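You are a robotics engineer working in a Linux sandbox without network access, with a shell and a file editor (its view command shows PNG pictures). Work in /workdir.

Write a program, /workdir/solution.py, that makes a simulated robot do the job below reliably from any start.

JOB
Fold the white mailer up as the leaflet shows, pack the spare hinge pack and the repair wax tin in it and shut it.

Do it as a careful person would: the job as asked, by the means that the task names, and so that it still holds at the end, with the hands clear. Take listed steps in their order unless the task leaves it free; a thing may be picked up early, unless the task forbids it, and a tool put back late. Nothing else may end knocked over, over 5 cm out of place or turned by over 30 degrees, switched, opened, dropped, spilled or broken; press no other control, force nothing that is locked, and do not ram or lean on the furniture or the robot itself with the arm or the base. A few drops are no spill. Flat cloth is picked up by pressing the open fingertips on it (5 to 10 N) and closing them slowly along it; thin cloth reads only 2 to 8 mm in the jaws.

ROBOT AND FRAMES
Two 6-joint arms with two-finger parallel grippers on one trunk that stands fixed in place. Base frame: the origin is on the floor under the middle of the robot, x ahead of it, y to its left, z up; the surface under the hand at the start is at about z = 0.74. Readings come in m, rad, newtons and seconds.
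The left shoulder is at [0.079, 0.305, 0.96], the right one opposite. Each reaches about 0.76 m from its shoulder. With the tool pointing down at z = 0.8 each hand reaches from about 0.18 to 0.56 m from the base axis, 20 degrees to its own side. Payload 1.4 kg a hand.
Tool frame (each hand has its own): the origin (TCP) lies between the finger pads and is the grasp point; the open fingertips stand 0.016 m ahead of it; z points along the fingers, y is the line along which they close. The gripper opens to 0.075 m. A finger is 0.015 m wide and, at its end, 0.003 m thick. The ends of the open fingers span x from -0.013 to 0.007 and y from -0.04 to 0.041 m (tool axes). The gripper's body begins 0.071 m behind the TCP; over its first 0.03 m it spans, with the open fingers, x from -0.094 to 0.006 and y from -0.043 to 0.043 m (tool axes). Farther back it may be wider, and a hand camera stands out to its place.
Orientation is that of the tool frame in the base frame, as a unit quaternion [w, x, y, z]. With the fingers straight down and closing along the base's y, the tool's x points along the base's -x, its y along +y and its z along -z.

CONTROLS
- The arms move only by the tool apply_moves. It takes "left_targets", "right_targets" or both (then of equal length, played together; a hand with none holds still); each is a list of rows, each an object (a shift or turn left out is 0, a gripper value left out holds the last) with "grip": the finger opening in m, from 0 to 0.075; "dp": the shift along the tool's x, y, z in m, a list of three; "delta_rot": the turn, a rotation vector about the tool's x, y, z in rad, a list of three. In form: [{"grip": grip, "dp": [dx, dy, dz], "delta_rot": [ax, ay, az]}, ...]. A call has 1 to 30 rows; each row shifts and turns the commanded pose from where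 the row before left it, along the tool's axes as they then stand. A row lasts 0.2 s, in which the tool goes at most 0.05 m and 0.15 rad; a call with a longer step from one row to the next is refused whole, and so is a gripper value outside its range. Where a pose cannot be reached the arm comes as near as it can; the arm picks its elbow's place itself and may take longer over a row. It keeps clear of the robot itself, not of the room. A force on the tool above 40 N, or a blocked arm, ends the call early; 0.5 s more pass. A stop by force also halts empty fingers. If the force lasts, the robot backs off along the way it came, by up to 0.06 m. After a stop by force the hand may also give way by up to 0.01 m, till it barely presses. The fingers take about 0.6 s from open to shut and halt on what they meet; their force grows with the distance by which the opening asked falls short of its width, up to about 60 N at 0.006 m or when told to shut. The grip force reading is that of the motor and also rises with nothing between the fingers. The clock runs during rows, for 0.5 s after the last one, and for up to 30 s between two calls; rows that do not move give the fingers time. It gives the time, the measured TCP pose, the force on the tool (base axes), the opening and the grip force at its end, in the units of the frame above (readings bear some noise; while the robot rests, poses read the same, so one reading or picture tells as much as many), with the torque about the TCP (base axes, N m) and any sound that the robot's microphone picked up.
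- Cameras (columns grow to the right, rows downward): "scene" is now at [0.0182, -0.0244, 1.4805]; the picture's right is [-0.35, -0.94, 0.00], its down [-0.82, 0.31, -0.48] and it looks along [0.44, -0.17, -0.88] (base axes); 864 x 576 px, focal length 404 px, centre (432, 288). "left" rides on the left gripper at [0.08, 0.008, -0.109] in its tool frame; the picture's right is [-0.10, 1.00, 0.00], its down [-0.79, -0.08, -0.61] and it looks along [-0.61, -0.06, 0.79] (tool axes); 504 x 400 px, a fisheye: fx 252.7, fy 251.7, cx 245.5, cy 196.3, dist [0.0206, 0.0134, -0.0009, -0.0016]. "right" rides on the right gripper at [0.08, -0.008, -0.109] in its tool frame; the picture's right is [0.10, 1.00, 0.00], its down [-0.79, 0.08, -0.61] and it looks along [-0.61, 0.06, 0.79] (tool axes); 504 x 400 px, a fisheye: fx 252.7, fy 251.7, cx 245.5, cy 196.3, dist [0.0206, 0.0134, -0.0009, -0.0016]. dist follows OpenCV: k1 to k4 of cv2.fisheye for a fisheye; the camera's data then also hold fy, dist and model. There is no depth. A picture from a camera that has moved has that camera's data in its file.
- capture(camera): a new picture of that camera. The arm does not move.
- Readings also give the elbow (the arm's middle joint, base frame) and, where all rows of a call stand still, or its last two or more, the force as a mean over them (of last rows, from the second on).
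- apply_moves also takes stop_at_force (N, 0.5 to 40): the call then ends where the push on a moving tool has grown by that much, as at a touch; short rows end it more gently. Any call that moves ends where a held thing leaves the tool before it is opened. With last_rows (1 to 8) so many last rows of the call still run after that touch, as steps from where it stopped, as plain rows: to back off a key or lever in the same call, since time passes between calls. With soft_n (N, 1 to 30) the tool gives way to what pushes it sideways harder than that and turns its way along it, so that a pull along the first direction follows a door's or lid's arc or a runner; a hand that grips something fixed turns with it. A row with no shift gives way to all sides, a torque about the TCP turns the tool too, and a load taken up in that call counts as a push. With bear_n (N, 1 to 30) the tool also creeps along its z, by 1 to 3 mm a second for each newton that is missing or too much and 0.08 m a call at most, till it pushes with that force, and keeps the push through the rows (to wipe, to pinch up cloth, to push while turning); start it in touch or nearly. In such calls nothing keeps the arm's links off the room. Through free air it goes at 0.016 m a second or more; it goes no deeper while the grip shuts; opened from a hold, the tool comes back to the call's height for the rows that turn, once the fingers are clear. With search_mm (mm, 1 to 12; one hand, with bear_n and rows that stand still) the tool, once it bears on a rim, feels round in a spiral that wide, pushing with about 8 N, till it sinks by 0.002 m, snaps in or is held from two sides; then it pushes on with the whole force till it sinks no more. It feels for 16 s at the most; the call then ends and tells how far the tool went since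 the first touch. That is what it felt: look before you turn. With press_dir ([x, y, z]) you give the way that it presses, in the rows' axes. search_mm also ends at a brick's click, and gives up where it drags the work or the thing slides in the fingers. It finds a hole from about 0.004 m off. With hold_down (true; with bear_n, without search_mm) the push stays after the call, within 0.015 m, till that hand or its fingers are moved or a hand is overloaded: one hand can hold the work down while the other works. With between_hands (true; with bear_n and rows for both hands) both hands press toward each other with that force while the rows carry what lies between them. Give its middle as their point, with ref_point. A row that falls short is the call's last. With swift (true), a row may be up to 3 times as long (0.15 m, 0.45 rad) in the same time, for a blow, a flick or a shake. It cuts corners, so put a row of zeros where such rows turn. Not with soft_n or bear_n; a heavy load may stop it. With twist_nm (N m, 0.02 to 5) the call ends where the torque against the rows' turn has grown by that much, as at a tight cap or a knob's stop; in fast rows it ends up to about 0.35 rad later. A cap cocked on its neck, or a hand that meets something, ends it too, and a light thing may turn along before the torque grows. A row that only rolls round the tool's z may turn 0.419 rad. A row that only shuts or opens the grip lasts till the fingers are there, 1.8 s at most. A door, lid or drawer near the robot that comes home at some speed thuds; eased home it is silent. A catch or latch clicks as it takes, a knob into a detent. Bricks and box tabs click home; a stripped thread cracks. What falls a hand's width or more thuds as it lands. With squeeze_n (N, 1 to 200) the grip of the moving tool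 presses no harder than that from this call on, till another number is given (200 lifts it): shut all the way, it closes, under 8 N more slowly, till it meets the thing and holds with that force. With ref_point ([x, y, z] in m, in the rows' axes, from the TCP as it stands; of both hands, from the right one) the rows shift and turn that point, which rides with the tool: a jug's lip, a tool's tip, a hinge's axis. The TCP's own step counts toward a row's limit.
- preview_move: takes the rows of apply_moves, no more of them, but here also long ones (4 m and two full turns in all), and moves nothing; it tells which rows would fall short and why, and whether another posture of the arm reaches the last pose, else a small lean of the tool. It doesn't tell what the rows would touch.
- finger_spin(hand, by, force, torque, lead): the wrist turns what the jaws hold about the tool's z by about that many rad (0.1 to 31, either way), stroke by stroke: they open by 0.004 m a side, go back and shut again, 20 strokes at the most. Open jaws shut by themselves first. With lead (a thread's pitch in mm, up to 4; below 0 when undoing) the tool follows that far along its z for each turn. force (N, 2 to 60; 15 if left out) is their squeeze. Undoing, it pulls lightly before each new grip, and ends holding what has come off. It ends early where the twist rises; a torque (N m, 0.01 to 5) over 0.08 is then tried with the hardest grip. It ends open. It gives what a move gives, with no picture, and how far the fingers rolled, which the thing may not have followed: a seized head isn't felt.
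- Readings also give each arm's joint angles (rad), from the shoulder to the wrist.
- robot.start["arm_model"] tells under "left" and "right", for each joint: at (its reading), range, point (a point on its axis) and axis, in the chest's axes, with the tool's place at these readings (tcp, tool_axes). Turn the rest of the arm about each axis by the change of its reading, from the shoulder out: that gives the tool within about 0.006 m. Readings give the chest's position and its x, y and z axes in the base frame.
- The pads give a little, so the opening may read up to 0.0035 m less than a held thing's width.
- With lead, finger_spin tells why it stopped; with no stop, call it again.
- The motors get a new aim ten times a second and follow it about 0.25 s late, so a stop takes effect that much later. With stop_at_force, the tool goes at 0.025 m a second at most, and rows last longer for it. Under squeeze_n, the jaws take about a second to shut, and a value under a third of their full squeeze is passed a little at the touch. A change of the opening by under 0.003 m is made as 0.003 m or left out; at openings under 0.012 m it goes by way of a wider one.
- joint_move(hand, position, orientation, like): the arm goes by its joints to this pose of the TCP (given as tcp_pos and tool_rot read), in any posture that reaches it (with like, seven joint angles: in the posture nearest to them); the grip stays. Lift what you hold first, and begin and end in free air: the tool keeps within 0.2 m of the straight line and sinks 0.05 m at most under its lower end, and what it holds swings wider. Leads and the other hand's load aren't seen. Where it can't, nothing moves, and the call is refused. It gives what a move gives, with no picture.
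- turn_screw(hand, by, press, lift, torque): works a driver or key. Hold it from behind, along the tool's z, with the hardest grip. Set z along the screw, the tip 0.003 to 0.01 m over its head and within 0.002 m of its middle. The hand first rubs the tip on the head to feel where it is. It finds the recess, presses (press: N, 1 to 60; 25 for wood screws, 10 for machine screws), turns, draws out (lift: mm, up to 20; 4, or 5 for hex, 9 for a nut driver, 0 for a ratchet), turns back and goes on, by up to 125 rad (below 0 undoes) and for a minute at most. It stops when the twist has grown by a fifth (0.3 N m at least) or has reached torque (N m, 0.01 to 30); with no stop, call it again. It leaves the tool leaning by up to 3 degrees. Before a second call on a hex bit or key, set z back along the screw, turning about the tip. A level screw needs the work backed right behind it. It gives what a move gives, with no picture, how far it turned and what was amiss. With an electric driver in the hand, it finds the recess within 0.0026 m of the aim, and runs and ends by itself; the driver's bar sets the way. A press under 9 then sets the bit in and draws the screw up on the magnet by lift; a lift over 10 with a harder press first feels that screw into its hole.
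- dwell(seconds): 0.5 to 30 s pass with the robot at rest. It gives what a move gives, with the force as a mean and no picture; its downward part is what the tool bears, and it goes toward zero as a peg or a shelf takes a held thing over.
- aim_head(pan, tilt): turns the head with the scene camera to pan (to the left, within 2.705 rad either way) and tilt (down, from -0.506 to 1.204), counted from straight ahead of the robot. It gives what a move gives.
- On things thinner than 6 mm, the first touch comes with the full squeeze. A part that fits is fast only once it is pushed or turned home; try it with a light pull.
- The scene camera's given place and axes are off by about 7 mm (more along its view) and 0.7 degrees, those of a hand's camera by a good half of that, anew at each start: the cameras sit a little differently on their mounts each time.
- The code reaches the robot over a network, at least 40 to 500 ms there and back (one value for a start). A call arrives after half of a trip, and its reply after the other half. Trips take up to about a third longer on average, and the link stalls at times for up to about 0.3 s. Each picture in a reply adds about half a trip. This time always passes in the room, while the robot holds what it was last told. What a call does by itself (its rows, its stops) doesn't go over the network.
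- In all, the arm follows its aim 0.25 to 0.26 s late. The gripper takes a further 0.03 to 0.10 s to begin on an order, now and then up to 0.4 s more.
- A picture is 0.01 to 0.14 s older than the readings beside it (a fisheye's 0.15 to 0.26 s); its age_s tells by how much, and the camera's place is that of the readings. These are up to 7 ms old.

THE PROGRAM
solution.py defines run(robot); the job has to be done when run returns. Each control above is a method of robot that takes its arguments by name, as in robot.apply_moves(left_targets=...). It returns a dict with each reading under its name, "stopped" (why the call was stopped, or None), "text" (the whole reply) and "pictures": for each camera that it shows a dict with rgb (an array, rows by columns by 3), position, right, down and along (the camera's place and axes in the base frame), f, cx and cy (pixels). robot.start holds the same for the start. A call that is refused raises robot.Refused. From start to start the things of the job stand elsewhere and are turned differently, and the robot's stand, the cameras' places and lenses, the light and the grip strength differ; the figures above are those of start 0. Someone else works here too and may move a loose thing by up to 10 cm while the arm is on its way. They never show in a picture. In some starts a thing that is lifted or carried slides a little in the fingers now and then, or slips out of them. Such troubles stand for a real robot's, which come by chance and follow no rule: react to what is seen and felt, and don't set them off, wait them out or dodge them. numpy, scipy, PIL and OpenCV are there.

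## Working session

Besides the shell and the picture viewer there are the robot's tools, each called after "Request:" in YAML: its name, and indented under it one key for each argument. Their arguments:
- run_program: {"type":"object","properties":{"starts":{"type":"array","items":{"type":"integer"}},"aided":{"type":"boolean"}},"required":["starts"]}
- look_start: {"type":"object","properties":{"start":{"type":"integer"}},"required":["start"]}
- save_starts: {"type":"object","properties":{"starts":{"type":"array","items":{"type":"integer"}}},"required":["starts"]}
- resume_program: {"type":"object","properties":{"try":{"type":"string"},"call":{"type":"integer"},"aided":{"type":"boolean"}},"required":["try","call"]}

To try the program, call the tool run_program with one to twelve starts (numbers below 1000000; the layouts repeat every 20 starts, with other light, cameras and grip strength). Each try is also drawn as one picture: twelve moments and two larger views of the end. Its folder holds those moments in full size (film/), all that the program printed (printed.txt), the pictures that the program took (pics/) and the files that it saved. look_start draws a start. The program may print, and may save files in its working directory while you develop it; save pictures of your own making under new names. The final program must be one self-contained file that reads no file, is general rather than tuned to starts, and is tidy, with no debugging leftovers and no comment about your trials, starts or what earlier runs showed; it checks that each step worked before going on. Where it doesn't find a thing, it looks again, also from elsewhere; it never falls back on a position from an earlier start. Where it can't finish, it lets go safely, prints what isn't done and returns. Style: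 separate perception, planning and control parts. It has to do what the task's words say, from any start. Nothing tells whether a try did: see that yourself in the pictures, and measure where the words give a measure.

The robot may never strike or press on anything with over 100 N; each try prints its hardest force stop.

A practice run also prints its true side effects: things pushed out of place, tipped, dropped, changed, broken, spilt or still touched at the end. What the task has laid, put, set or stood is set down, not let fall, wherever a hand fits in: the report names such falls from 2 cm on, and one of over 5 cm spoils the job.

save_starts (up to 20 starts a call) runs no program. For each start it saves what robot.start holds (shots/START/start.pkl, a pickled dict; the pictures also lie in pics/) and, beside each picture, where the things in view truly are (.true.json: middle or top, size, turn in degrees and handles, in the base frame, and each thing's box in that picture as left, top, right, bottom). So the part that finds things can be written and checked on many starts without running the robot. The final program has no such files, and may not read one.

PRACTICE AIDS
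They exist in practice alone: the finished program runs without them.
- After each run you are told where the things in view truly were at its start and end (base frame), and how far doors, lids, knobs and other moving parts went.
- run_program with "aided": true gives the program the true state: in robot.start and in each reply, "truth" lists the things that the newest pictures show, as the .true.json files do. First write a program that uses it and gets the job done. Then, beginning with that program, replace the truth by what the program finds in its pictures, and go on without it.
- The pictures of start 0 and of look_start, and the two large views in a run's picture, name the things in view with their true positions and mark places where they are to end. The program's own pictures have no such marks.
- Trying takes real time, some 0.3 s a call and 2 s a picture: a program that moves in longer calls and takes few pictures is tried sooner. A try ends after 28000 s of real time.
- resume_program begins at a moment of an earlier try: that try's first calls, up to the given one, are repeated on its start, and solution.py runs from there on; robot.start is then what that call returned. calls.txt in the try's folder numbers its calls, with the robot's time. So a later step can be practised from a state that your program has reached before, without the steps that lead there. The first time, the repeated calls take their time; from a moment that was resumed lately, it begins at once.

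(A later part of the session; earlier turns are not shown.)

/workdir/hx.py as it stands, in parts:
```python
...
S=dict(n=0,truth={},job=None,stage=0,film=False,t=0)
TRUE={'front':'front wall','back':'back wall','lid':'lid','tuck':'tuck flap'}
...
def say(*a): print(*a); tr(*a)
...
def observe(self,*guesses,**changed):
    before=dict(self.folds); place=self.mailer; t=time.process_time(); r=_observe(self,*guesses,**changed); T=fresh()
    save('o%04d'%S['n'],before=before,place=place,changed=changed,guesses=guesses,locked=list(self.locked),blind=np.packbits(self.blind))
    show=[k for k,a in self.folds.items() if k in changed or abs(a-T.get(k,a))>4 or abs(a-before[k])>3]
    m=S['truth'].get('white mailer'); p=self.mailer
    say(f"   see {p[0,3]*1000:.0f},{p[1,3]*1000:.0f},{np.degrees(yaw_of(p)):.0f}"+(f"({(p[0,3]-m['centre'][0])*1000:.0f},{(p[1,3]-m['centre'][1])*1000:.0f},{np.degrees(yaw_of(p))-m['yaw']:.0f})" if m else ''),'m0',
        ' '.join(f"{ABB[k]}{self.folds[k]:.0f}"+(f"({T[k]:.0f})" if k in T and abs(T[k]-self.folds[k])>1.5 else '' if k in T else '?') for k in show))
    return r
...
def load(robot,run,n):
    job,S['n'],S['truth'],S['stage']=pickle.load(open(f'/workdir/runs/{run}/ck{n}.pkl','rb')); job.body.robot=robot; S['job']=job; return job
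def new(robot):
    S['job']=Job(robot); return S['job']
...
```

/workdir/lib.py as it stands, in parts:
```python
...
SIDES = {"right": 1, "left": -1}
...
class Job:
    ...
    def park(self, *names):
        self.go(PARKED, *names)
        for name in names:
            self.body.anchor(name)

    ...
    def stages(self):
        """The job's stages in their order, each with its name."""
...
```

View /workdir/tmp/m1.png

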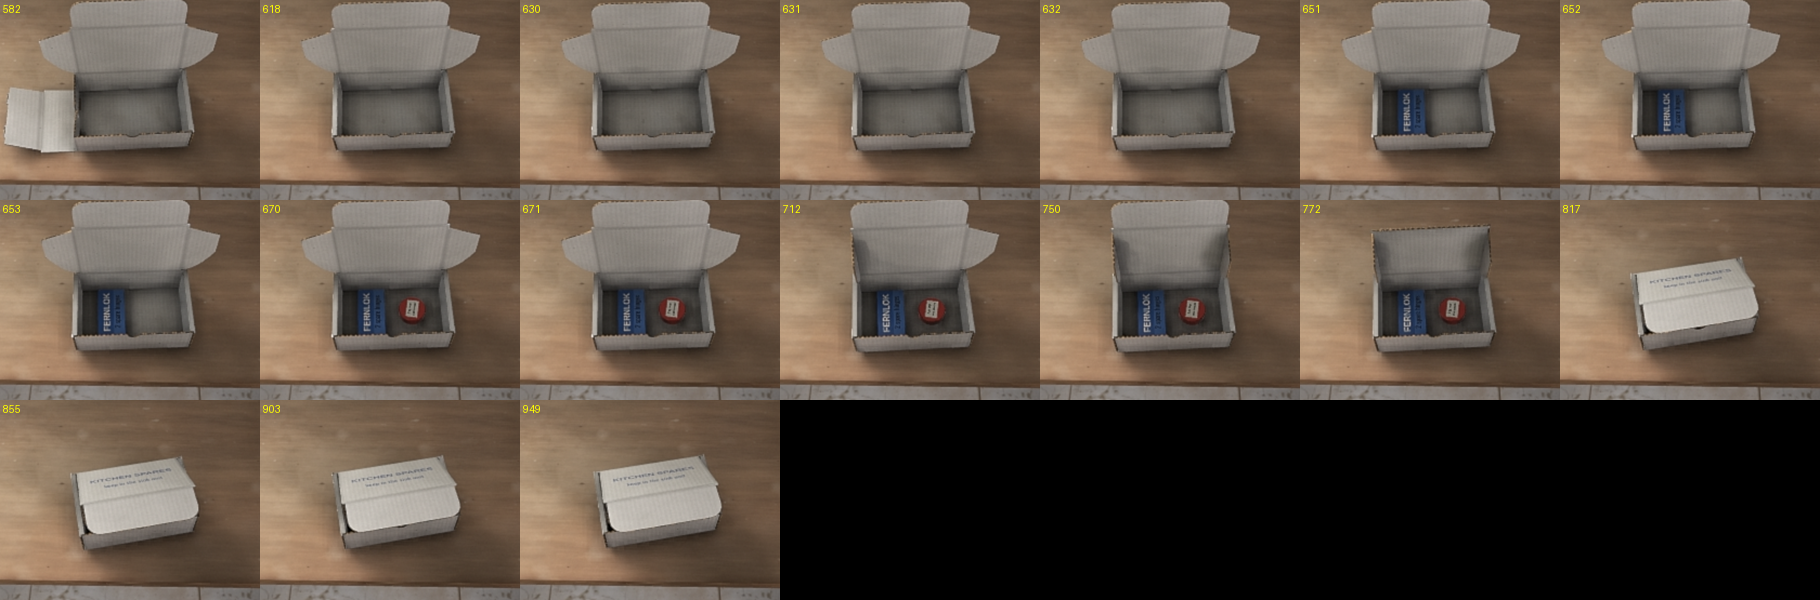

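View /workdir/tmp/m.png

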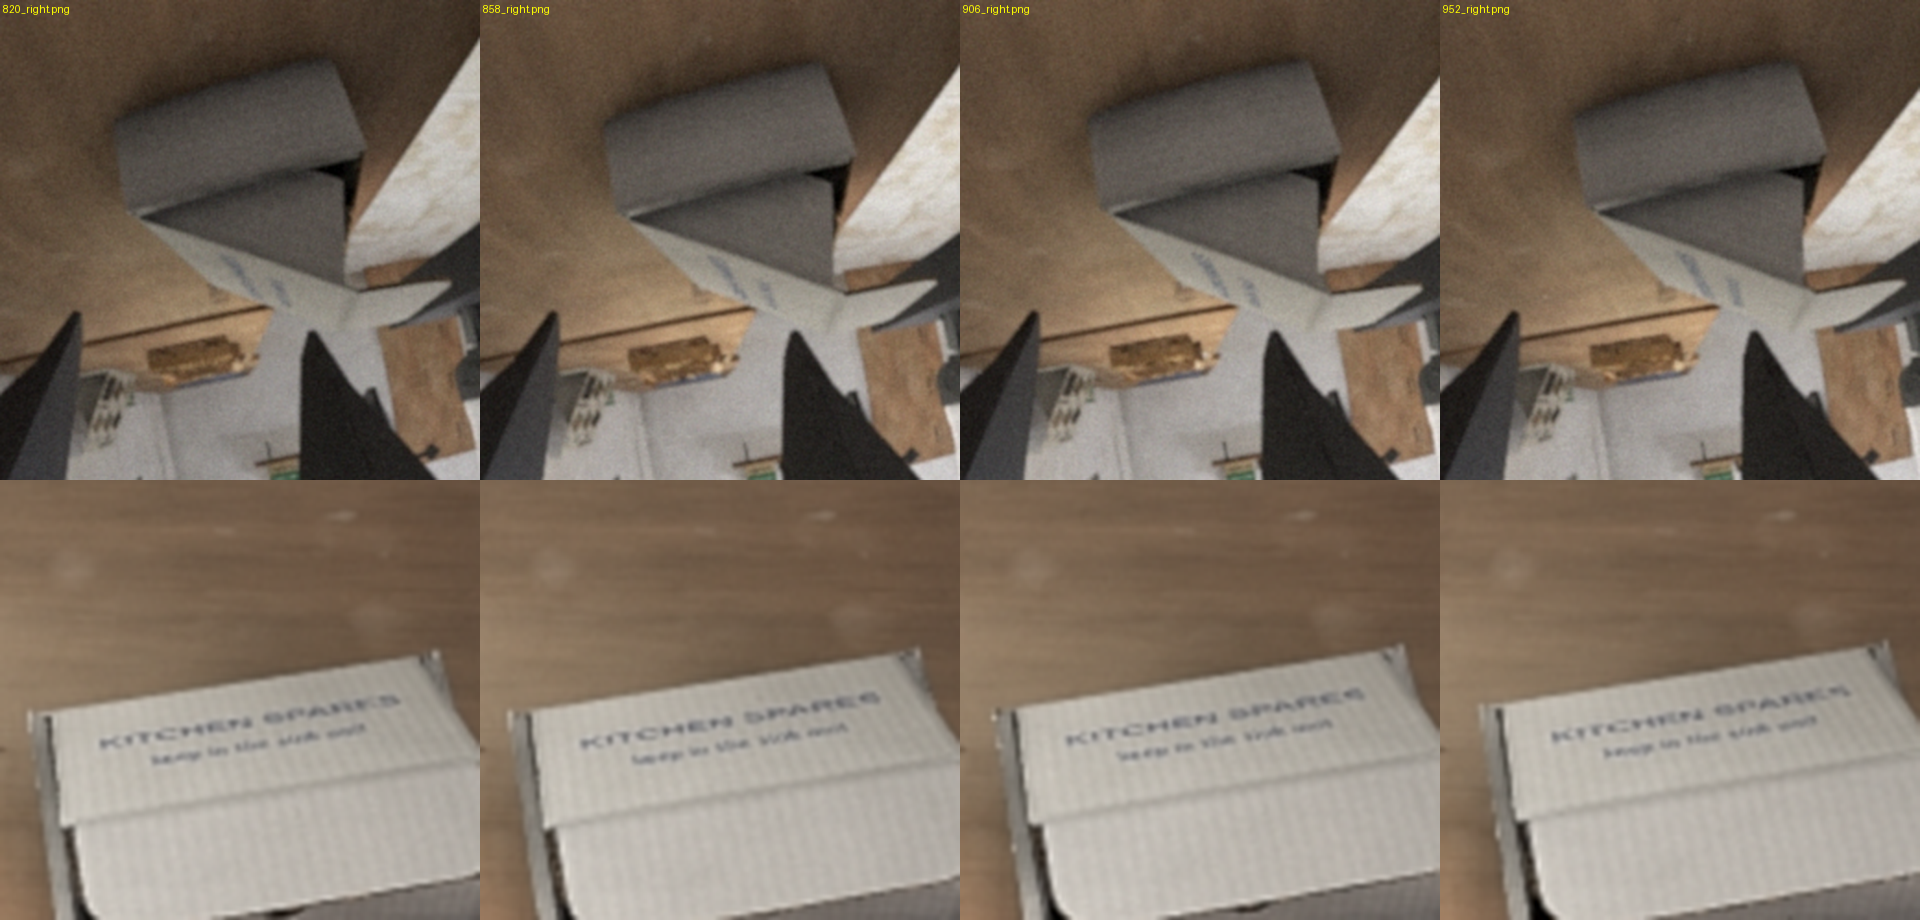

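```bash
cd /workdir; cp lib.py final_092.py; cat > solution.py <<'E'
import sys; sys.path.insert(0,'/workdir')
from hx import *
@guard
def run(robot):
    job=new(robot)
    stages(job,0,13)
    S['film']=True
    stages(job,14,14)
E
sed -n '/^def hold_side_wall/,/^def on_front/p' src/f_plans.py; sed -n '/^class Hand/,/^class Body/p' src/e_control.py; sed -n '/^class Site/,/^def lean/p' src/f_planning.py
```

```text
def hold_side_wall(site):
    """The top edge of a side between the barely open fingertips, clear of the lid's way."""
    aim = site.aim((99, -12, 68), lean(-34, 10), -Y, grip=0.009, finger=-X)
    return press(aim, 16, behind(aim, 0.06))


def on_front_wall(site, angle, grip=0.0, force=0):
class Hand:
    """Turns aims into commands for one soft arm, leading each joint by its friction and its load."""

    def __init__(self, name, reading):
        self.name, self.arm = name, Arm(name)
        self.read(reading)
        self.at, self.grip = TIP, self.width
        self.start_afresh()

    def start_afresh(self):
        """Take the measured pose as the commanded one, as the robot does after a stop."""
        self.command = self.arm.tool(self.q)
        self.goal, self.turning_point = self.q.copy(), self.q.copy()
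        self.ways, self.trim, self.load, self.push = np.zeros(6), np.zeros(6), np.zeros(6), np.zeros(3)

    def read(self, reading):
        rotation = from_quaternion(reading[self.name + "_tool_rot"])
        self.q = self.arm.joints(pose(rotation, reading[self.name + "_tcp_pos"]))
        self.width, self.joint_angles = reading[self.name + "_width"], list(reading[self.name + "_joint angles"])

    def tool(self):
        return self.arm.true_tool(self.q, self.ways)

    def tip(self):
        return carry(self.tool(), self.at)

    def here(self):
        return Aim(self.tip(), self.arm.true_tool(self.goal)[:3, :3], self.at)

    def miss(self):
        """How far the working point is from where it was sent."""
        return self.tip() - carry(self.arm.true_tool(self.goal), self.at)

    def readings_for(self, aim):
        """Joint readings for an aim; the tool leans a little where the wrist is at its limit."""
        across = unit(np.cross(aim.point - self.arm.shoulder, UP)) * np.sign(self.arm.joints(aim.tool)[3])
        for lean in np.arange(0, 0.25, 0.01):
            q = self.arm.readings_for(replace(aim, rotation=turn(across * lean) @ aim.rotation).tool, 0.04)
            if q is not None:
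                return q
        raise Trouble(f"the {self.name} hand can't reach {np.round(aim.point, 3)}")

    def rows_needed(self, aim, pace):
        way = np.linalg.norm(aim.point - carry(self.arm.true_tool(self.goal), aim.at))
        swing = np.abs(self.readings_for(aim) - self.goal).max()
        squeeze = 0 if aim.grip is None else abs(aim.grip - self.grip)
        push = np.linalg.norm(aim.push - self.push)
        rows = max((way + 0.002 * push) / pace, swing / min(0.12, 6 * pace), squeeze / (2 * pace), push / 4, 0.5)
        return int(np.ceil(rows))

    def friction(self, q):
        return FRICTION + BACKLASH + FRICTION_PER_LOAD * np.abs(self.arm.weight_torques(q))

    def lead(self, q):
        """The command that brings the joints to readings q."""
        moved = np.abs(q - self.turning_point) > 0.0015
        self.ways = np.where(moved, np.sign(q - self.turning_point), self.ways)
        self.turning_point = np.where(moved, q, self.turning_point)
        pushing = self.load + self.arm.levers(q, self.at) @ self.push / STIFFNESS
        ahead = q + DROOP + self.trim + self.friction(q) * self.ways + pushing
        return self.arm.tool(np.clip(ahead, JOINT_LOW + 0.005, JOINT_HIGH - 0.005))

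    def commands(self, aim, count):
        """(commanded pose, grip) for each of count steps to the aim."""
        first, last = self.goal, self.readings_for(aim)
        start = self.arm.true_tool(first)
        origin, spin = carry(start, aim.at), turn_vector(start[:3, :3].T @ aim.rotation)
        push, load, grip, steps = self.push, self.load, self.grip, []
        self.at = aim.at
        for u in np.arange(1, count + 1) / count:
            if aim.free:
                q = first + (last - first) * u
                self.trim = self.trim * (1 - u)
            else:
                between = replace(aim, point=origin + (aim.point - origin) * u, rotation=start[:3, :3] @ turn(spin * u))
                q = self.readings_for(between)
            self.push = push + (aim.push - push) * u
            self.load = load if aim.effort else load * (1 - u)
            self.grip = grip if aim.grip is None else grip + (aim.grip - grip) * u
            steps.append((self.lead(q), self.grip))
        self.goal = last
        return steps

    def take_up_load(self, before, limit):
        """From how the joints came from 'before' toward their goal, add the load that they met, up to limit (N)."""
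        went = np.where(np.abs(self.q - before) > 0.002, np.sign(self.q - before), 0)
        short = self.goal + BACKLASH * self.ways - self.q
        sliding = short + self.friction(self.q) * (self.ways - went)
        self.load = self.load + np.where(went != 0, sliding, np.where(np.sign(short) == self.ways, short, 0))
        levers = self.arm.levers(self.goal, self.at)
        force = np.linalg.solve(levers.T @ (levers / STIFFNESS[:, None]), levers.T @ self.load)
        self.load = self.load * min(1, limit / (np.linalg.norm(force) + 1e-9))
        self.ways, self.turning_point = np.where(went != 0, went, self.ways), self.q.copy()

    def correction(self):
        """A command that takes out what the joints still miss."""
        short = self.goal + BACKLASH * self.ways - self.q
        wrong = np.abs(short) > 0.002
        self.trim = self.trim + np.where(wrong & (np.sign(short) == self.ways), short, 0)
        self.ways = np.where(wrong, np.sign(short), self.ways)
        self.turning_point = self.goal.copy()
        return self.lead(self.goal), self.grip


class Body:
class Site:
    """One side of the mailer, for making aims in its frame (mm). The left side is mirrored into a right one."""

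    def __init__(self, mailer, side="right", folds=None):
        self.mailer, self.side, self.mirror = mailer, side, np.array([SIDES[side], 1, 1])
        self.folds = {name.removeprefix(side + "_"): angle for name, angle in (folds or {}).items()}

    def panel(self, name, **folds):
        """A panel's pose, with some folds other than they are now."""
        def full(part):
            return part if part in PANELS else "right_" + part

        now = {part: angle for part, angle in self.folds.items() if not part.startswith((OTHER[self.side], "base"))}
        return panel_poses({full(part): angle for part, angle in {**now, **folds}.items()})[full(name)]

    def way(self, vector):
        return self.mailer[:3, :3] @ (self.mirror * vector)

    def shift(self, *millimetres):
        return self.way(millimetres) / 1000

    def point(self, millimetres):
        return self.mailer[:3, 3] + self.shift(*millimetres)

    def local(self, point):
        return carry(inverse(self.mailer), point) * self.mirror * 1000

    def aim(self, point, along, camera, push=(0, 0, 0), grip=0.0, finger=None, effort=0):
        """The fingertips point 'along' with the camera toward 'camera'.

        With 'finger', the point is the inner edge of the open fingertip that lies that way.
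        """
        rotation, at = axes(self.way(along), self.way(camera)), TIP.copy()
        if finger is not None:
            at[1] = np.sign(rotation[:, 1] @ self.way(finger)) * grip / 2
        return Aim(self.point(point), rotation, at, self.way(push), grip, effort=effort)

    def aim_on(self, panel, point, along, camera, **more):
        """An aim that is fixed to a panel."""
        return self.aim(carry(panel, point), panel[:3, :3] @ along, panel[:3, :3] @ camera, **more)


def lean(x=0, y=0):
```

Request:
run_program:
  starts: [115,117,55,50]
  aided: true

```text
start 115: the program ran to its end; ended at 1933 s after 816 calls; force stops 0; side effects: none; picture: runs/093_start115/film.png
truly, at the start (base frame, m): white mailer middle [0.412, -0.143, 0.741], turned -120.0 degrees; spare hinge pack middle [0.57, 0.234, 0.75], turned -9.0 degrees; white mailer inside top [0.415, -0.145, 0.743], turned -120.0 degrees; repair wax tin middle [0.539, -0.463, 0.749], turned 162.0 degrees; white mailer right inner wall middle [0.306, -0.326, 0.741], turned to 0.0 degrees (shut 90.0, open 0.0); white mailer right wall top middle [0.324, -0.296, 0.741], turned to 0.0 degrees (shut 90.0, open 0.0); white mailer right outer wall middle [0.342, -0.265, 0.741], turned to 0.0 degrees (shut 90.0, open 0.0); white mailer right back ear middle [0.429, -0.308, 0.741], turned to 0.0 degrees (shut 90.0, open 0.0); white mailer right front ear middle [0.26, -0.211, 0.741], turned to -0.0 degrees (shut 90.0, open 0.0); white mailer right lid wing middle [0.523, -0.347, 0.741], turned to 0.0 degrees (shut 90.0, open 0.0)
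truly, at the end (base frame, m): white mailer middle [0.387, -0.01, 0.741], turned -88.0 degrees; spare hinge pack middle [0.389, 0.032, 0.753], turned 2.0 degrees; white mailer right wall top middle [0.391, -0.115, 0.807], turned to 88.0 degrees (shut 90.0, open 0.0); white mailer right outer wall middle [0.392, -0.118, 0.774], turned to 89.6 degrees (shut 90.0, open 0.0); white mailer right inner wall middle [0.391, -0.111, 0.775], turned to 91.4 degrees (shut 90.0, open 0.0); white mailer right lid wing middle [0.391, -0.106, 0.78], turned to 91.3 degrees (shut 90.0, open 0.0)
truly, parts that move: white mailer right inner wall turns from 90 (shut) to 0 (open) degrees: 0 at the start, 0 to 110.1 on the way, 91.4 at the end; white mailer right wall top turns from 90 (shut) to 0 (open) degrees: 0 at the start, 0 to 99.1 on the way, 88 at the end; white mailer right outer wall turns from 90 (shut) to 0 (open) degrees: 0 at the start, -5.7 to 90.5 on the way, 89.6 at the end; white mailer right back ear turns from 90 (shut) to 0 (open) degrees: 0 at the start, -26.2 to 172 on the way, 89.6 at the end; white mailer right front ear turns from 90 (shut) to 0 (open) degrees: -0 at the start, -70 to 171.3 on the way, 89.6 at the end; white mailer right lid wing turns from 90 (shut) to 0 (open) degrees: 0 at the start, 0 to 170 on the way, 91.3 at the end; white mailer front wall turns from 90 (shut) to 0 (open) degrees: 0 at the start, 0 to 158.7 on the way, 89.7 at the end; white mailer back wall turns from 90 (shut) to 0 (open) degrees: -0 at the start, -0.1 to 147.2 on the way, 91.2 at the end

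start 117: the program ran to its end; ended at 1576 s after 808 calls; force stops 0; side effects: none; picture: runs/093_start117/film.png
truly, at the start (base frame, m): white mailer middle [0.276, -0.03, 0.741], turned -110.0 degrees; spare hinge pack middle [0.236, 0.277, 0.75], turned -169.0 degrees; white mailer inside top [0.28, -0.032, 0.743], turned -110.0 degrees; repair wax tin middle [0.329, -0.445, 0.749], turned -57.0 degrees; white mailer left outer wall middle [0.324, 0.102, 0.741], turned to 0.0 degrees (shut 90.0, open 0.0); white mailer left wall top middle [0.336, 0.136, 0.741], turned to 0.0 degrees (shut 90.0, open 0.0); white mailer right lid wing middle [0.42, -0.212, 0.741], turned to 0.0 degrees (shut 90.0, open 0.0); white mailer left back ear middle [0.414, 0.063, 0.741], turned to 0.0 degrees (shut 90.0, open 0.0); white mailer right back ear middle [0.322, -0.191, 0.741], turned to 0.0 degrees (shut 90.0, open 0.0); white mailer left inner wall middle [0.348, 0.169, 0.741], turned to 0.0 degrees (shut 90.0, open 0.0); white mailer left front ear middle [0.23, 0.13, 0.741], turned to -0.0 degrees (shut 90.0, open 0.0); white mailer back wall middle [0.369, -0.064, 0.741], turned to -0.0 degrees (shut 90.0, open 0.0); white mailer front wall middle [0.183, 0.003, 0.741], turned to 0.0 degrees (shut 90.0, open 0.0); white mailer right wall top middle [0.215, -0.197, 0.741], turned to 0.0 degrees (shut 90.0, open 0.0); white mailer right inner wall middle [0.203, -0.23, 0.741], turned to 0.0 degrees (shut 90.0, open 0.0); white mailer right outer wall middle [0.228, -0.163, 0.741], turned to 0.0 degrees (shut 90.0, open 0.0)
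truly, at the end (base frame, m): white mailer middle [0.397, -0.006, 0.741], turned -90.0 degrees; spare hinge pack middle [0.399, 0.031, 0.753], turned -180.0 degrees
truly, parts that move: white mailer left outer wall turns from 90 (shut) to 0 (open) degrees: 0 at the start, -0.1 to 90.4 on the way, 89.6 at the end; white mailer left wall top turns from 90 (shut) to 0 (open) degrees: 0 at the start, -0.4 to 98.8 on the way, 93.9 at the end; white mailer right lid wing turns from 90 (shut) to 0 (open) degrees: 0 at the start, 0 to 167.9 on the way, 89.9 at the end; white mailer left back ear turns from 90 (shut) to 0 (open) degrees: 0 at the start, -27 to 172 on the way, 89.6 at the end; white mailer right back ear turns from 90 (shut) to 0 (open) degrees: 0 at the start, -28 to 172 on the way, 89.6 at the end; white mailer left inner wall turns from 90 (shut) to 0 (open) degrees: 0 at the start, 0 to 103.5 on the way, 85.4 at the end; white mailer left front ear turns from 90 (shut) to 0 (open) degrees: -0 at the start, -69.1 to 171.1 on the way, 89.6 at the end; white mailer back wall turns from 90 (shut) to 0 (open) degrees: -0 at the start, -0 to 148.5 on the way, 91.2 at the end

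start 55: the program ran to its end; ended at 1750 s after 836 calls; force stops 0; side effects: none; picture: runs/093_start55/film.png
truly, at the start (base frame, m): white mailer middle [0.412, -0.143, 0.741], turned -120.0 degrees; spare hinge pack middle [0.57, 0.234, 0.75], turned -9.0 degrees; white mailer inside top [0.415, -0.145, 0.743], turned -120.0 degrees; repair wax tin middle [0.539, -0.463, 0.749], turned 162.0 degrees; white mailer right outer wall middle [0.342, -0.265, 0.741], turned to 0.0 degrees (shut 90.0, open 0.0); white mailer right wall top middle [0.324, -0.296, 0.741], turned to 0.0 degrees (shut 90.0, open 0.0); white mailer right front ear middle [0.26, -0.211, 0.741], turned to -0.0 degrees (shut 90.0, open 0.0); white mailer right inner wall middle [0.306, -0.326, 0.741], turned to 0.0 degrees (shut 90.0, open 0.0); white mailer right back ear middle [0.429, -0.308, 0.741], turned to 0.0 degrees (shut 90.0, open 0.0); white mailer front wall middle [0.326, -0.093, 0.741], turned to 0.0 degrees (shut 90.0, open 0.0); white mailer back wall middle [0.498, -0.192, 0.741], turned to -0.0 degrees (shut 90.0, open 0.0); white mailer right lid wing middle [0.523, -0.347, 0.741], turned to 0.0 degrees (shut 90.0, open 0.0); white mailer lid middle [0.582, -0.241, 0.741], turned to -0.0 degrees (shut 90.0, open 0.0); white mailer left front ear middle [0.395, 0.023, 0.741], turned to -0.0 degrees (shut 90.0, open 0.0); white mailer left outer wall middle [0.482, -0.02, 0.741], turned to 0.0 degrees (shut 90.0, open 0.0); white mailer left back ear middle [0.564, -0.074, 0.741], turned to 0.0 degrees (shut 90.0, open 0.0)
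truly, at the end (base frame, m): white mailer middle [0.388, -0.008, 0.741], turned -90.0 degrees; spare hinge pack middle [0.391, 0.033, 0.753], turned 0.0 degrees; white mailer right wall top middle [0.387, -0.113, 0.807], turned to 90.0 degrees (shut 90.0, open 0.0); white mailer right outer wall middle [0.387, -0.117, 0.774], turned to 89.6 degrees (shut 90.0, open 0.0); white mailer right inner wall middle [0.387, -0.11, 0.774], turned to 89.4 degrees (shut 90.0, open 0.0); white mailer right lid wing middle [0.388, -0.106, 0.78], turned to 89.1 degrees (shut 90.0, open 0.0)
truly, parts that move: white mailer right outer wall turns from 90 (shut) to 0 (open) degrees: 0 at the start, -8.5 to 90.4 on the way, 89.6 at the end; white mailer right wall top turns from 90 (shut) to 0 (open) degrees: 0 at the start, 0 to 98.1 on the way, 90 at the end; white mailer right front ear turns from 90 (shut) to 0 (open) degrees: -0 at the start, -65.8 to 172 on the way, 89.6 at the end; white mailer right inner wall turns from 90 (shut) to 0 (open) degrees: 0 at the start, 0 to 101.7 on the way, 89.4 at the end; white mailer right back ear turns from 90 (shut) to 0 (open) degrees: 0 at the start, -31.3 to 167.8 on the way, 89.6 at the end; white mailer front wall turns from 90 (shut) to 0 (open) degrees: 0 at the start, 0 to 157.8 on the way, 89.7 at the end; white mailer back wall turns from 90 (shut) to 0 (open) degrees: -0 at the start, -0 to 149.1 on the way, 90.6 at the end; white mailer right lid wing turns from 90 (shut) to 0 (open) degrees: 0 at the start, 0 to 167.9 on the way, 89.1 at the end

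start 50: the program ran to its end; ended at 1624 s after 771 calls; force stops 0; side effects: none; picture: runs/093_start50/film.png
truly, at the start (base frame, m): white mailer middle [0.377, -0.113, 0.741], turned -81.0 degrees; spare hinge pack middle [0.267, 0.236, 0.75], turned -94.0 degrees; white mailer inside top [0.381, -0.112, 0.743], turned -81.0 degrees; repair wax tin middle [0.395, -0.543, 0.749], turned -162.0 degrees; white mailer left front ear middle [0.259, 0.005, 0.741], turned to -0.0 degrees (shut 90.0, open 0.0); white mailer left outer wall middle [0.354, 0.026, 0.741], turned to 0.0 degrees (shut 90.0, open 0.0); white mailer left wall top middle [0.349, 0.062, 0.741], turned to 0.0 degrees (shut 90.0, open 0.0); white mailer left inner wall middle [0.343, 0.097, 0.741], turned to 0.0 degrees (shut 90.0, open 0.0); white mailer front wall middle [0.279, -0.129, 0.741], turned to 0.0 degrees (shut 90.0, open 0.0); white mailer right front ear middle [0.302, -0.262, 0.741], turned to -0.0 degrees (shut 90.0, open 0.0); white mailer left back ear middle [0.452, 0.036, 0.741], turned to 0.0 degrees (shut 90.0, open 0.0); white mailer right wall top middle [0.405, -0.288, 0.741], turned to 0.0 degrees (shut 90.0, open 0.0); white mailer right inner wall middle [0.411, -0.322, 0.741], turned to 0.0 degrees (shut 90.0, open 0.0); white mailer right outer wall middle [0.399, -0.252, 0.741], turned to 0.0 degrees (shut 90.0, open 0.0); white mailer back wall middle [0.475, -0.097, 0.741], turned to -0.0 degrees (shut 90.0, open 0.0); white mailer right back ear middle [0.495, -0.231, 0.741], turned to 0.0 degrees (shut 90.0, open 0.0)
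truly, at the end (base frame, m): spare hinge pack middle [0.393, 0.03, 0.753], turned 1.0 degrees; white mailer right wall top middle [0.388, -0.116, 0.807], turned to 90.2 degrees (shut 90.0, open 0.0)
truly, parts that move: white mailer left front ear turns from 90 (shut) to 0 (open) degrees: -0 at the start, -63.6 to 172 on the way, 89.6 at the end; white mailer left outer wall turns from 90 (shut) to 0 (open) degrees: 0 at the start, -0.5 to 90.4 on the way, 89.6 at the end; white mailer left wall top turns from 90 (shut) to 0 (open) degrees: 0 at the start, -0.4 to 98.9 on the way, 93.9 at the end; white mailer left inner wall turns from 90 (shut) to 0 (open) degrees: 0 at the start, -0.1 to 102.6 on the way, 85.5 at the end; white mailer front wall turns from 90 (shut) to 0 (open) degrees: 0 at the start, 0 to 157 on the way, 89.8 at the end; white mailer right front ear turns from 90 (shut) to 0 (open) degrees: -0 at the start, -63.7 to 172 on the way, 89.6 at the end; white mailer left back ear turns from 90 (shut) to 0 (open) degrees: 0 at the start, -29.3 to 172 on the way, 89.6 at the end; white mailer right wall top turns from 90 (shut) to 0 (open) degrees: 0 at the start, 0 to 99 on the way, 90.2 at the end
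```

```bash
cd /workdir; for s in 115 117 55 50; do echo == $s; grep -n "held\|cut short\|jaws\|TROUBLE" runs/093_start$s/printed.txt | cut -c1-150; awk '/bend_tuck/{f=1} f' runs/093_start$s/trace.txt | grep -v "^ *[0-9]* m[0-3] r.*w[0-9]*\.[0-9] g[0-9]* $" | sed 's/ lt9[0-9]//; s/ li8[0-9]//' | cut -c1-130 | head -34; done
```

```text
== 115
722 r bend_tuck 83
      724 m0 l[136,-26,114] m[4,-6,-3] P[0,0,0] F[0,1,2] w8.8 g0 
      725 m1 l[105,-14,74] m[1,-1,-1] P[0,0,0] F[0,0,2] w8.8 g0 
      726 m2 l[104,-13,69] m[5,-1,1] P[0,0,-3] F[5,-5,7] w8.8 g0 
      727 m3 l[105,-13,68] m[6,-1,0] P[0,0,-8] F[6,-6,12] w9.2 g2 
      728 m4 l[106,-13,67] m[7,-1,-1] P[0,0,-16] F[6,-2,20] w9.4 g3 
   see 385,-4,-89(-1,4,-1) m0 T38?
END 744 t1810 ro90 rt88 ri91 rw91 @386,-8,741,-88
744 r shut_lid
      746 m0 l[136,-28,115] m[3,-7,-2] P[0,0,0] F[1,0,2] w8.8 g0  @386,-8,741,-88
      749 m1 l[104,-12,74] m[1,1,0] P[0,0,0] F[0,1,2] w8.8 g0  @386,-8,741,-88
      751 m2 l[102,-14,69] m[3,-2,1] P[0,0,-3] F[6,-5,8] w9.0 g2  @386,-9,741,-88
      753 m3 l[103,-13,68] m[4,-1,0] P[0,0,-8] F[4,-5,13] w9.2 g2  @386,-9,741,-88
      755 m4 l[104,-14,66] m[5,-2,-2] P[0,0,-16] F[6,-4,22] w9.5 g3 @386,-9,741,-88
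      758 m0 r[-10,55,240] m[0,-1,0] P[0,0,0] F[-3,7,3] w72.4 g0 @386,-9,741,-88
        761 r[-9,27,223] m[1,1,-2] P[-1,0,-1] F[3,-5,-1] w72.4 g0 L7 T46 @387,-9,741,-88
        764 r[-11,-15,207] m[-1,1,0] P[-1,-1,-1] F[-3,7,3] w72.4 g0 T47 @387,-9,741,-88
        766 r[-12,-45,181] m[-2,2,3] P[-1,-1,-2] F[-2,6,3] w43.2 g0 L33 T56 @387,-9,741,-88
        770 r[-9,-64,148] m[0,0,-1] P[0,2,-2] F[4,-7,0] w53.2 g1 L44 T66 @387,-9,741,-88
        772 r[-9,-71,132] m[1,-2,2] P[-1,3,-4] F[-4,2,2] w56.4 g2 L51 T68 @387,-9,741,-88
        775 r[-9,-70,111] m[1,-2,-3] P[-1,5,-4] F[1,-5,5] w56.8 g3 L56 T81 @387,-9,741,-88
        777 r[-9,-59,104] m[1,3,-1] P[-1,5,-3] F[-2,-1,2] w54.1 g2 L57 T99 @387,-9,741,-88
        779 r[-8,-53,98] m[2,2,2] P[-2,5,-4] F[-3,-1,1] w51.2 g1 L59 T109 @387,-9,741,-88
        781 r[-8,-54,86] m[1,2,-2] P[-1,4,-3] F[1,-3,5] w51.2 g2 L65 T111 @387,-9,741,-88
        783 r[-9,-56,79] m[1,2,0] P[-1,4,-2] F[1,-2,3] w54.2 g0 L67 T109 @387,-9,741,-88
        785 r[-11,-57,71] m[-1,1,0] P[-1,3,-2] F[1,-3,4] w58.0 g2 L71 T109 @387,-9,741,-88
      787 m2 r[-9,-24,104] m[1,2,-2] P[0,0,-3] F[1,1,-2] w70.4 g1 L70 T102 @387,-9,741,-88
      789 m3 r[-8,-31,87] m[2,1,-2] P[0,0,-4] F[3,-2,2] w70.4 g1 L80 T98 @387,-9,741,-88
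      791 m4 r[-5,-36,67] m[4,-2,-2] P[0,0,-5] F[3,-2,5] w70.2 g1 L91 @387,-9,741,-88
      793 m5 r[-5,-40,64] m[5,-6,-1] P[0,0,-12] F[0,-1,16] w70.2 g1 L91 @387,-9,741,-88
      795 m6 r[-5,-35,68] m[5,-1,2] P[0,0,0] F[2,-2,9] w70.0 g0 L91 @387,-9,741,-88
      back 797 r[27,-42,154] m[-2,1,3] P[0,0,0] F[-1,-1,-3] w70.0 g0 L91 @387,-9,741,-88
      back 802 l[149,-19,142] m[-4,7,2] P[0,0,0] F[0,0,-3] w8.8 g0 L91 @387,-9,741,-88
   see 386,-6,-88(-1,3,-0) m0 L60? T108?
== 117
711 r bend_tuck 83
      713 m0 l[132,-21,116] m[0,0,-1] P[0,0,0] F[1,1,2] w8.9 g0 
      714 m1 l[105,-13,75] m[1,0,0] P[0,0,0] F[0,1,2] w8.9 g0 
      715 m2 l[105,-12,69] m[6,0,1] P[0,0,-3] F[3,-1,7] w8.9 g1 
      716 m3 l[106,-12,68] m[7,0,0] P[0,0,-8] F[3,0,13] w9.2 g2 
      717 m4 l[107,-12,67] m[8,0,-1] P[0,0,-16] F[5,-1,21] w9.6 g3 
   see 397,-4,-90(-0,1,0) m0 T42?
END 734 t1486  @397,-5,741,-90
734 r shut_lid
      736 m0 l[134,-23,116] m[2,-3,-1] P[0,0,0] F[-1,1,3] w8.9 g0 @397,-5,741,-90
      739 m1 l[104,-14,74] m[1,0,-1] P[0,0,0] F[2,-3,1] w8.9 g0 @397,-5,741,-90
      741 m2 l[104,-14,69] m[5,-3,1] P[0,0,-3] F[5,-7,8] w8.9 g0 @397,-5,742,-90
      743 m3 l[105,-14,68] m[6,-2,0] P[0,0,-8] F[6,-5,12] w8.9 g1 @397,-5,741,-90
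      745 m4 l[106,-14,67] m[7,-2,-1] P[0,0,-16] F[6,-5,22] w9.2 g3 @397,-5,741,-90
      748 m0 r[-9,52,234] m[1,-1,-6] P[0,0,0] F[-1,2,3] w71.9 g0 @397,-5,741,-90
        750 r[-7,19,223] m[3,-1,0] P[-1,-1,-2] F[-3,6,3] w71.9 g0 L7 T47 @397,-5,741,-90
        752 r[-8,-15,204] m[2,1,0] P[-1,-1,-2] F[-2,5,4] w71.9 g0 T54 @397,-5,741,-90
        754 r[-8,-45,177] m[2,2,0] P[-1,0,-2] F[-2,5,2] w44.6 g0 L33 T59 @397,-5,741,-90
        758 r[-9,-65,150] m[1,-1,0] P[-2,1,-2] F[5,-5,1] w52.8 g1 L45 T62 @397,-5,741,-90
        761 r[-10,-69,128] m[0,0,-2] P[-3,4,-3] F[5,-7,2] w56.1 g2 L52 T74 @397,-5,741,-90
        763 r[-9,-67,114] m[1,1,0] P[-3,4,-3] F[0,1,2] w56.1 g2 L55 T87 @397,-5,741,-90
        765 r[-9,-60,105] m[1,3,1] P[-4,4,-3] F[0,0,2] w56.1 g1 L57 T100 @397,-5,741,-90
        767 r[-11,-54,97] m[-1,1,1] P[-4,5,-3] F[-1,-1,2] w49.5 g2 L59 T114 @397,-5,741,-90
        771 r[-17,-54,92] m[-7,2,4] P[-1,3,-3] F[0,-1,3] w52.5 g0 L58 T113 @397,-6,741,-90
        775 r[-15,-54,83] m[-5,4,4] P[1,2,-4] F[0,-3,5] w53.1 g3 L62 T116 @397,-6,741,-90
        777 r[-13,-57,72] m[-3,1,1] P[1,2,-4] F[-1,-3,5] w57.8 g2 L68 T112 @397,-6,741,-90
      779 m2 r[-6,-21,107] m[4,5,0] P[0,0,-3] F[2,3,0] w72.3 g1 L66 T104 @397,-6,741,-90
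      781 m3 r[-6,-27,88] m[4,4,-2] P[0,0,-4] F[2,-3,2] w72.3 g1 L78 T99 @397,-6,741,-90
      783 m4 r[-6,-30,68] m[4,4,-1] P[0,0,-5] F[3,-2,4] w72.3 g1 L91 @397,-6,741,-90
      785 m5 r[-4,-32,66] m[6,2,0] P[0,0,-12] F[1,-1,16] w72.3 g0 L91 @397,-6,741,-90
      787 m6 r[-6,-30,68] m[4,4,2] P[0,0,0] F[1,-1,9] w71.9 g0 L91 @397,-6,741,-90
      back 789 r[24,-35,155] m[-3,3,4] P[0,0,0] F[-1,-1,-2] w71.9 g0 L91 @397,-6,741,-90
      back 794 l[153,-24,141] m[-2,3,1] P[0,0,0] F[-1,-1,-3] w8.9 g0 L91 @397,-6,741,-90
   see 397,-5,-90(-0,1,0) m0 L60? T108?
== 55
743 r bend_tuck 83
      745 m0 l[132,-23,115] m[0,-3,-2] P[0,0,0] F[0,-1,0] w9.0 g0 
      747 m1 l[103,-13,74] m[-1,0,0] P[0,0,0] F[1,0,1] w9.0 g0 
      748 m2 l[102,-13,73] m[3,-1,5] P[0,0,-3] F[5,-2,11] w8.7 g0 
      749 m3 l[103,-13,72] m[4,-1,3] P[0,0,-8] F[6,-1,15] w8.5 g0 
      750 m4 l[104,-13,70] m[5,-1,2] P[0,0,-16] F[6,-2,26] w8.3 g0 
   see 386,-0,-89(-1,7,1) m0 T39?
END 766 t1651 rt90 ri89 rw88 @387,-7,741,-90
766 r shut_lid
      768 m0 l[138,-28,115] m[5,-8,-2] P[0,0,0] F[0,0,1] w9.0 g0 lw89 @387,-7,741,-90
      771 m1 l[103,-15,74] m[-1,-2,0] P[0,0,0] F[1,-1,1] w9.0 g0 lw89 @387,-7,741,-90
      773 m2 l[102,-15,73] m[3,-3,5] P[0,0,-3] F[5,-2,10] w8.7 g0 lw89 @387,-7,741,-90
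      775 m3 l[103,-15,71] m[4,-3,3] P[0,0,-8] F[6,-2,17] w8.5 g0 lw89 @387,-8,741,-90
      777 m4 l[104,-15,70] m[5,-3,2] P[0,0,-16] F[6,-1,25] w8.3 g0 lw89 @387,-8,741,-90
      780 m0 r[-9,54,241] m[1,-2,1] P[0,0,0] F[-2,6,3] w72.0 g0 lw89 @387,-8,741,-90
        783 r[-11,23,224] m[-1,0,0] P[0,-1,-1] F[3,-5,-2] w72.0 g0 L6 T44 lw89 @387,-8,741,-90
        785 r[-9,-12,206] m[1,4,-1] P[0,-1,-1] F[-2,6,4] w71.8 g0 L21 T46 lw89 @387,-8,741,-90
        787 r[-9,-45,179] m[1,2,1] P[-1,-1,-2] F[-2,5,2] w43.0 g0 L34 T55 lw89 @387,-8,741,-90
        791 r[-10,-65,149] m[0,-1,-1] P[-2,3,-3] F[3,-6,2] w52.7 g1 L46 T58 @387,-8,741,-90
        793 r[-11,-68,131] m[-1,1,2] P[-2,4,-3] F[-1,1,4] w55.9 g2 L51 T68 lw89 @387,-8,741,-90
        795 r[-10,-70,113] m[0,-2,-1] P[-2,5,-4] F[-2,0,2] w55.9 g1 L58 T75 lw89 @387,-8,741,-90
        797 r[-10,-63,103] m[0,-1,-1] P[-2,5,-3] F[-2,-1,2] w55.9 g2 L61 T89 lw89 @387,-8,741,-90
        799 r[-10,-53,97] m[0,3,1] P[-3,5,-3] F[-1,-1,2] w49.7 g2 L62 T108 lw89 @387,-8,741,-90
        801 r[-10,-53,88] m[-1,4,0] P[-2,4,-2] F[2,-4,4] w52.9 g1 L66 T108 lw89 @388,-8,741,-90
        803 r[-11,-55,80] m[-1,2,1] P[-2,4,-2] F[1,-3,4] w52.7 g1 L69 T108 lw89 @388,-8,741,-90
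        805 r[-13,-58,73] m[-3,1,2] P[-1,4,-2] F[1,-3,4] w58.0 g1 L70 T106 lw89 @388,-8,741,-90
      807 m2 r[-10,-24,106] m[0,2,0] P[0,0,-3] F[0,2,0] w70.4 g0 L69 T102 lw89 @388,-8,741,-90
      809 m3 r[-8,-32,87] m[2,0,-3] P[0,0,-4] F[2,-1,2] w70.4 g1 L81 T97 lw89 @388,-8,741,-90
      811 m4 r[-6,-37,67] m[4,-3,-2] P[0,0,-5] F[3,-4,5] w70.2 g0 L91 lw89 @388,-8,741,-90
      813 m5 r[-6,-40,64] m[4,-6,-1] P[0,0,-12] F[-1,-1,18] w70.2 g0 L91 lw89 @388,-8,741,-90
      815 m6 r[-5,-36,67] m[5,-1,2] P[0,0,0] F[4,-2,9] w69.9 g0 L91 lw89 @388,-8,741,-90
      back 817 r[25,-42,153] m[-4,1,3] P[0,0,0] F[-1,0,-3] w70.2 g0 L92 lw89 @388,-8,741,-90
      back 822 l[149,-22,145] m[-4,5,2] P[0,0,0] F[-1,0,-4] w9.0 g0 L92 lw89 @388,-8,741,-90
   see 386,-1,-89(-2,7,1) m0 L59? T108?
== 50
679 r bend_tuck 83
      681 m0 l[136,-27,114] m[4,-6,-3] P[0,0,0] F[0,1,1] w8.6 g0 
      682 m1 l[105,-13,75] m[2,0,0] P[0,0,0] F[1,1,2] w8.6 g0 
      683 m2 l[104,-13,69] m[5,-1,1] P[0,0,-3] F[4,-5,8] w8.6 g0 
      684 m3 l[105,-13,68] m[6,-1,0] P[0,0,-8] F[4,-5,13] w9.0 g1 
      685 m4 l[105,-14,67] m[6,-2,-1] P[0,0,-16] F[6,-5,20] w9.0 g4 
   see 387,-11,-90(-1,0,-0) m0 T40?
END 701 t1526 rt90 @388,-11,741,-90
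701 r shut_lid
      703 m0 l[135,-28,115] m[3,-7,-2] P[0,0,0] F[-1,1,2] w8.6 g0 @388,-11,741,-90
      705 m1 l[105,-14,74] m[1,-1,0] P[0,0,0] F[1,0,2] w8.6 g0 @388,-11,741,-90
      707 m2 l[105,-14,69] m[6,-2,1] P[0,0,-3] F[4,-5,8] w8.6 g0 @388,-11,741,-90
      709 m3 l[106,-14,68] m[7,-2,0] P[0,0,-8] F[6,-4,13] w8.6 g1 @388,-11,741,-90
      711 m4 l[106,-14,67] m[7,-2,-1] P[0,0,-16] F[6,-4,21] w9.0 g4 @388,-11,741,-90
      714 m0 r[-7,54,237] m[3,-3,-3] P[0,0,0] F[-1,1,1] w71.7 g0 @388,-11,741,-90
        716 r[-7,21,224] m[3,-1,0] P[-1,-1,-2] F[-3,8,4] w71.7 g0 L7 T46 @388,-11,741,-90
        719 r[-10,-15,206] m[0,1,-1] P[-1,-1,-2] F[5,-3,-1] w71.7 g0 T50 @388,-11,741,-90
        721 r[-11,-45,178] m[-1,2,1] P[-1,-1,-2] F[-2,5,3] w42.9 g0 L34 T55 @388,-11,741,-90
        725 r[-11,-64,152] m[-1,-1,2] P[0,1,-3] F[1,-2,0] w54.1 g0 L45 T59 @388,-11,741,-90
        727 r[-10,-72,130] m[0,-3,0] P[-1,2,-3] F[-3,2,2] w57.3 g1 L52 T65 @388,-11,741,-90
        730 r[-11,-71,113] m[-1,-3,-1] P[0,4,-3] F[2,-7,3] w57.6 g2 L57 T79 @388,-11,741,-90
        732 r[-9,-59,106] m[1,3,2] P[-1,4,-4] F[-3,-1,1] w54.7 g2 L57 T98 @388,-11,741,-90
        734 r[-9,-53,96] m[1,2,0] P[-1,4,-3] F[-2,0,2] w49.3 g2 L60 T110 @388,-11,741,-90
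        736 r[-10,-55,88] m[0,1,0] P[-1,4,-3] F[-1,-3,4] w52.5 g1 L64 T110 @388,-11,741,-90
        738 r[-10,-57,78] m[0,1,-1] P[-1,4,-2] F[0,-4,3] w55.7 g0 L68 T109 @388,-11,741,-90
        740 r[-9,-57,72] m[1,2,1] P[-1,4,-3] F[1,-1,4] w58.6 g1 L71 T108 @388,-11,741,-90
      742 m2 r[-6,-25,102] m[4,1,-4] P[0,0,-3] F[0,1,-1] w70.1 g1 L71 T102 @388,-11,741,-90
      744 m3 r[-6,-31,86] m[4,1,-4] P[0,0,-4] F[3,-1,2] w70.1 g1 L81 T97 @388,-11,741,-90
      746 m4 r[-5,-33,68] m[5,1,-1] P[0,0,-5] F[3,-3,5] w70.1 g0 L92 @388,-11,741,-90
      748 m5 r[-4,-35,66] m[6,-1,0] P[0,0,-12] F[1,-1,20] w70.1 g0 L92 @388,-11,741,-90
      750 m6 r[-5,-33,68] m[5,1,2] P[0,0,0] F[2,-3,9] w69.8 g0 L92 @388,-11,741,-90
      back 752 r[25,-38,155] m[-4,2,4] P[0,0,0] F[-1,-1,-3] w70.1 g0 L92 @388,-11,741,-90
      back 757 l[154,-22,144] m[-1,5,3] P[0,0,0] F[-1,-1,-3] w8.6 g0 L92 @388,-11,741,-90
   see 387,-12,-90(-1,-1,0) m0 L60? T108?
```

```bash
cd /workdir; awk '$1>=722 && $1<=782{printf "%s %s %s | ", $1,$2,substr($4,1,5)} END{print ""}' runs/092_start115/calls.txt; grep -n capture runs/092_start115/calls.txt | tail -12;  awk '$1>=740 && $1<=795{printf "%s %s %s | ", $1,$2,substr($4,1,5)} END{print ""}' runs/092_start118/calls.txt | head -2; sed -n '/^class Body/,/def picture/p' src/e_control.py; sed -n '/def send/,$p' src/e_control.py
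```

```text
722 1784.6 apply | 723 1785.8 joint | 724 1786.2 captu | 725 1791.0 apply | 726 1793.5 apply | 727 1795.7 apply | 728 1797.7 apply | 729 1799.2 apply | 730 1800.8 apply | 731 1804.0 apply | 732 1808.4 apply | 733 1811.8 apply | 734 1813.2 apply | 735 1814.6 apply | 736 1817.2 apply | 737 1819.9 apply | 738 1821.8 apply | 739 1823.3 apply | 740 1824.7 apply | 741 1826.9 apply | 742 1828.2 apply | 743 1829.5 apply | 744 1831.5 apply | 745 1832.8 apply | 746 1834.2 apply | 747 1836.1 apply | 748 1837.5 apply | 749 1838.8 apply | 750 1840.7 apply | 751 1842.1 apply | 752 1843.5 apply | 753 1845.1 apply | 754 1846.4 apply | 755 1847.8 apply | 756 1850.1 apply | 757 1852.3 apply | 758 1854.3 apply | 759 1856.0 apply | 760 1858.2 apply | 761 1860.7 apply | 762 1864.4 apply | 763 1867.7 apply | 764 1868.8 joint | 765 1871.8 apply | 766 1874.4 apply | 767 1877.6 apply | 768 1878.8 joint | 769 1879.2 captu | 770 1883.1 apply | 771 1887.2 apply | 772 1887.7 captu | 773 1892.1 apply | 774 1895.6 apply | 775 1898.7 apply | 776 1899.8 joint | 777 1903.0 apply | 778 1905.7 apply | 779 1907.9 apply | 780 1909.3 apply | 781 1911.3 apply | 782 1912.8 apply | 
624:624 1547.2 s capture
664:664 1633.8 s capture
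702:702 1717.1 s capture
724:724 1786.2 s capture
769:769 1879.2 s capture
772:772 1887.7 s capture
807:807 1967.9 s capture
810:810 1976.2 s capture
855:855 2070.8 s capture
858:858 2079.2 s capture
901:901 2171.4 s capture
904:904 2179.7 s capture
740 1521.3 apply | 741 1522.9 apply | 742 1524.3 apply | 743 1526.1 apply | 744 1528.0 apply | 745 1531.8 apply | 746 1534.5 apply | 747 1535.3 joint | 748 1537.9 apply | 749 1539.9 apply | 750 1542.6 apply | 751 1543.4 joint | 752 1543.5 captu | 753 1546.7 apply | 754 1550.0 apply | 755 1550.1 captu | 756 1555.8 apply | 757 1558.8 apply | 758 1561.6 apply | 759 1562.3 joint | 
class Body:
    """Both hands and the head."""

    def __init__(self, robot):
        self.robot = robot
        self.hands = {name: Hand(name, robot.start) for name in SIDES}
        self.clicks = 0

    def call(self, control, **arguments):
        try:
            reply = getattr(self.robot, control)(**arguments)
        except self.robot.Refused as refusal:
            raise Trouble(f"{control} was refused: {refusal}") from refusal
        if "left_tcp_pos" in reply:
            for hand in self.hands.values():
                hand.read(reply)
            self.clicks += sum(line.count("click") for line in re.findall(r"heard.*", reply["text"]))
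        return reply

    def picture(self, camera):
    def send(self, steps, carrying=False, **options):
        """Play the commanded poses. Card that slides out of the jaws doesn't end the move, unless it is carried."""
        rows = self.rows(steps)
        while rows:
            targets = {name + "_targets": [] for name in steps}
            for row in rows[:30]:
                for name, (tool, grip) in row.items():
                    step = difference(self.hands[name].command, tool)
                    self.hands[name].command = tool
                    targets[name + "_targets"].append({"dp": step[:3].tolist(), "delta_rot": step[3:].tolist(),
                                                       "grip": float(np.clip(grip, 0, 0.075))})
            reply = self.call("apply_moves", **targets, **options)
            slipped = re.search(r"row (\d+).*left the tool", reply["stopped"] or "")
            if slipped and not carrying:
                for name in steps:
                    self.hands[name].command = self.hands[name].arm.tool(self.hands[name].q)
                rows = self.rows({name: [row[name] for row in rows[int(slipped[1]) - 1:]] for name in steps})
            elif reply["stopped"] or "out of reach" in reply["text"]:
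                for name in steps:
                    self.hands[name].start_afresh()
                    if not reply["stopped"]:
                        self.anchor(name)
                raise Trouble(f"a move was cut short: {reply['stopped'] or 'out of reach'}")
            else:
                rows = rows[30:]
```

```bash
cd /workdir; cat > solution.py <<'E'
import sys; sys.path.insert(0,'/workdir')
from hx import *
@guard
def run(robot):
    job=load(robot,'093_start115',744); S['n']=724
    job.park(*SIDES)
    job.observe({"tuck": 45}, tuck=(-10, 80))
    say({k:round(v) for k,v in job.folds.items()}); say({k:S['truth'][v]['now'] for k,v in TRUE.items() if v in S['truth'] and S['truth'][v]['n']==S['n']})
    S['film']=True
    stages(job,14,14)
E
```

```text
(no output)
```

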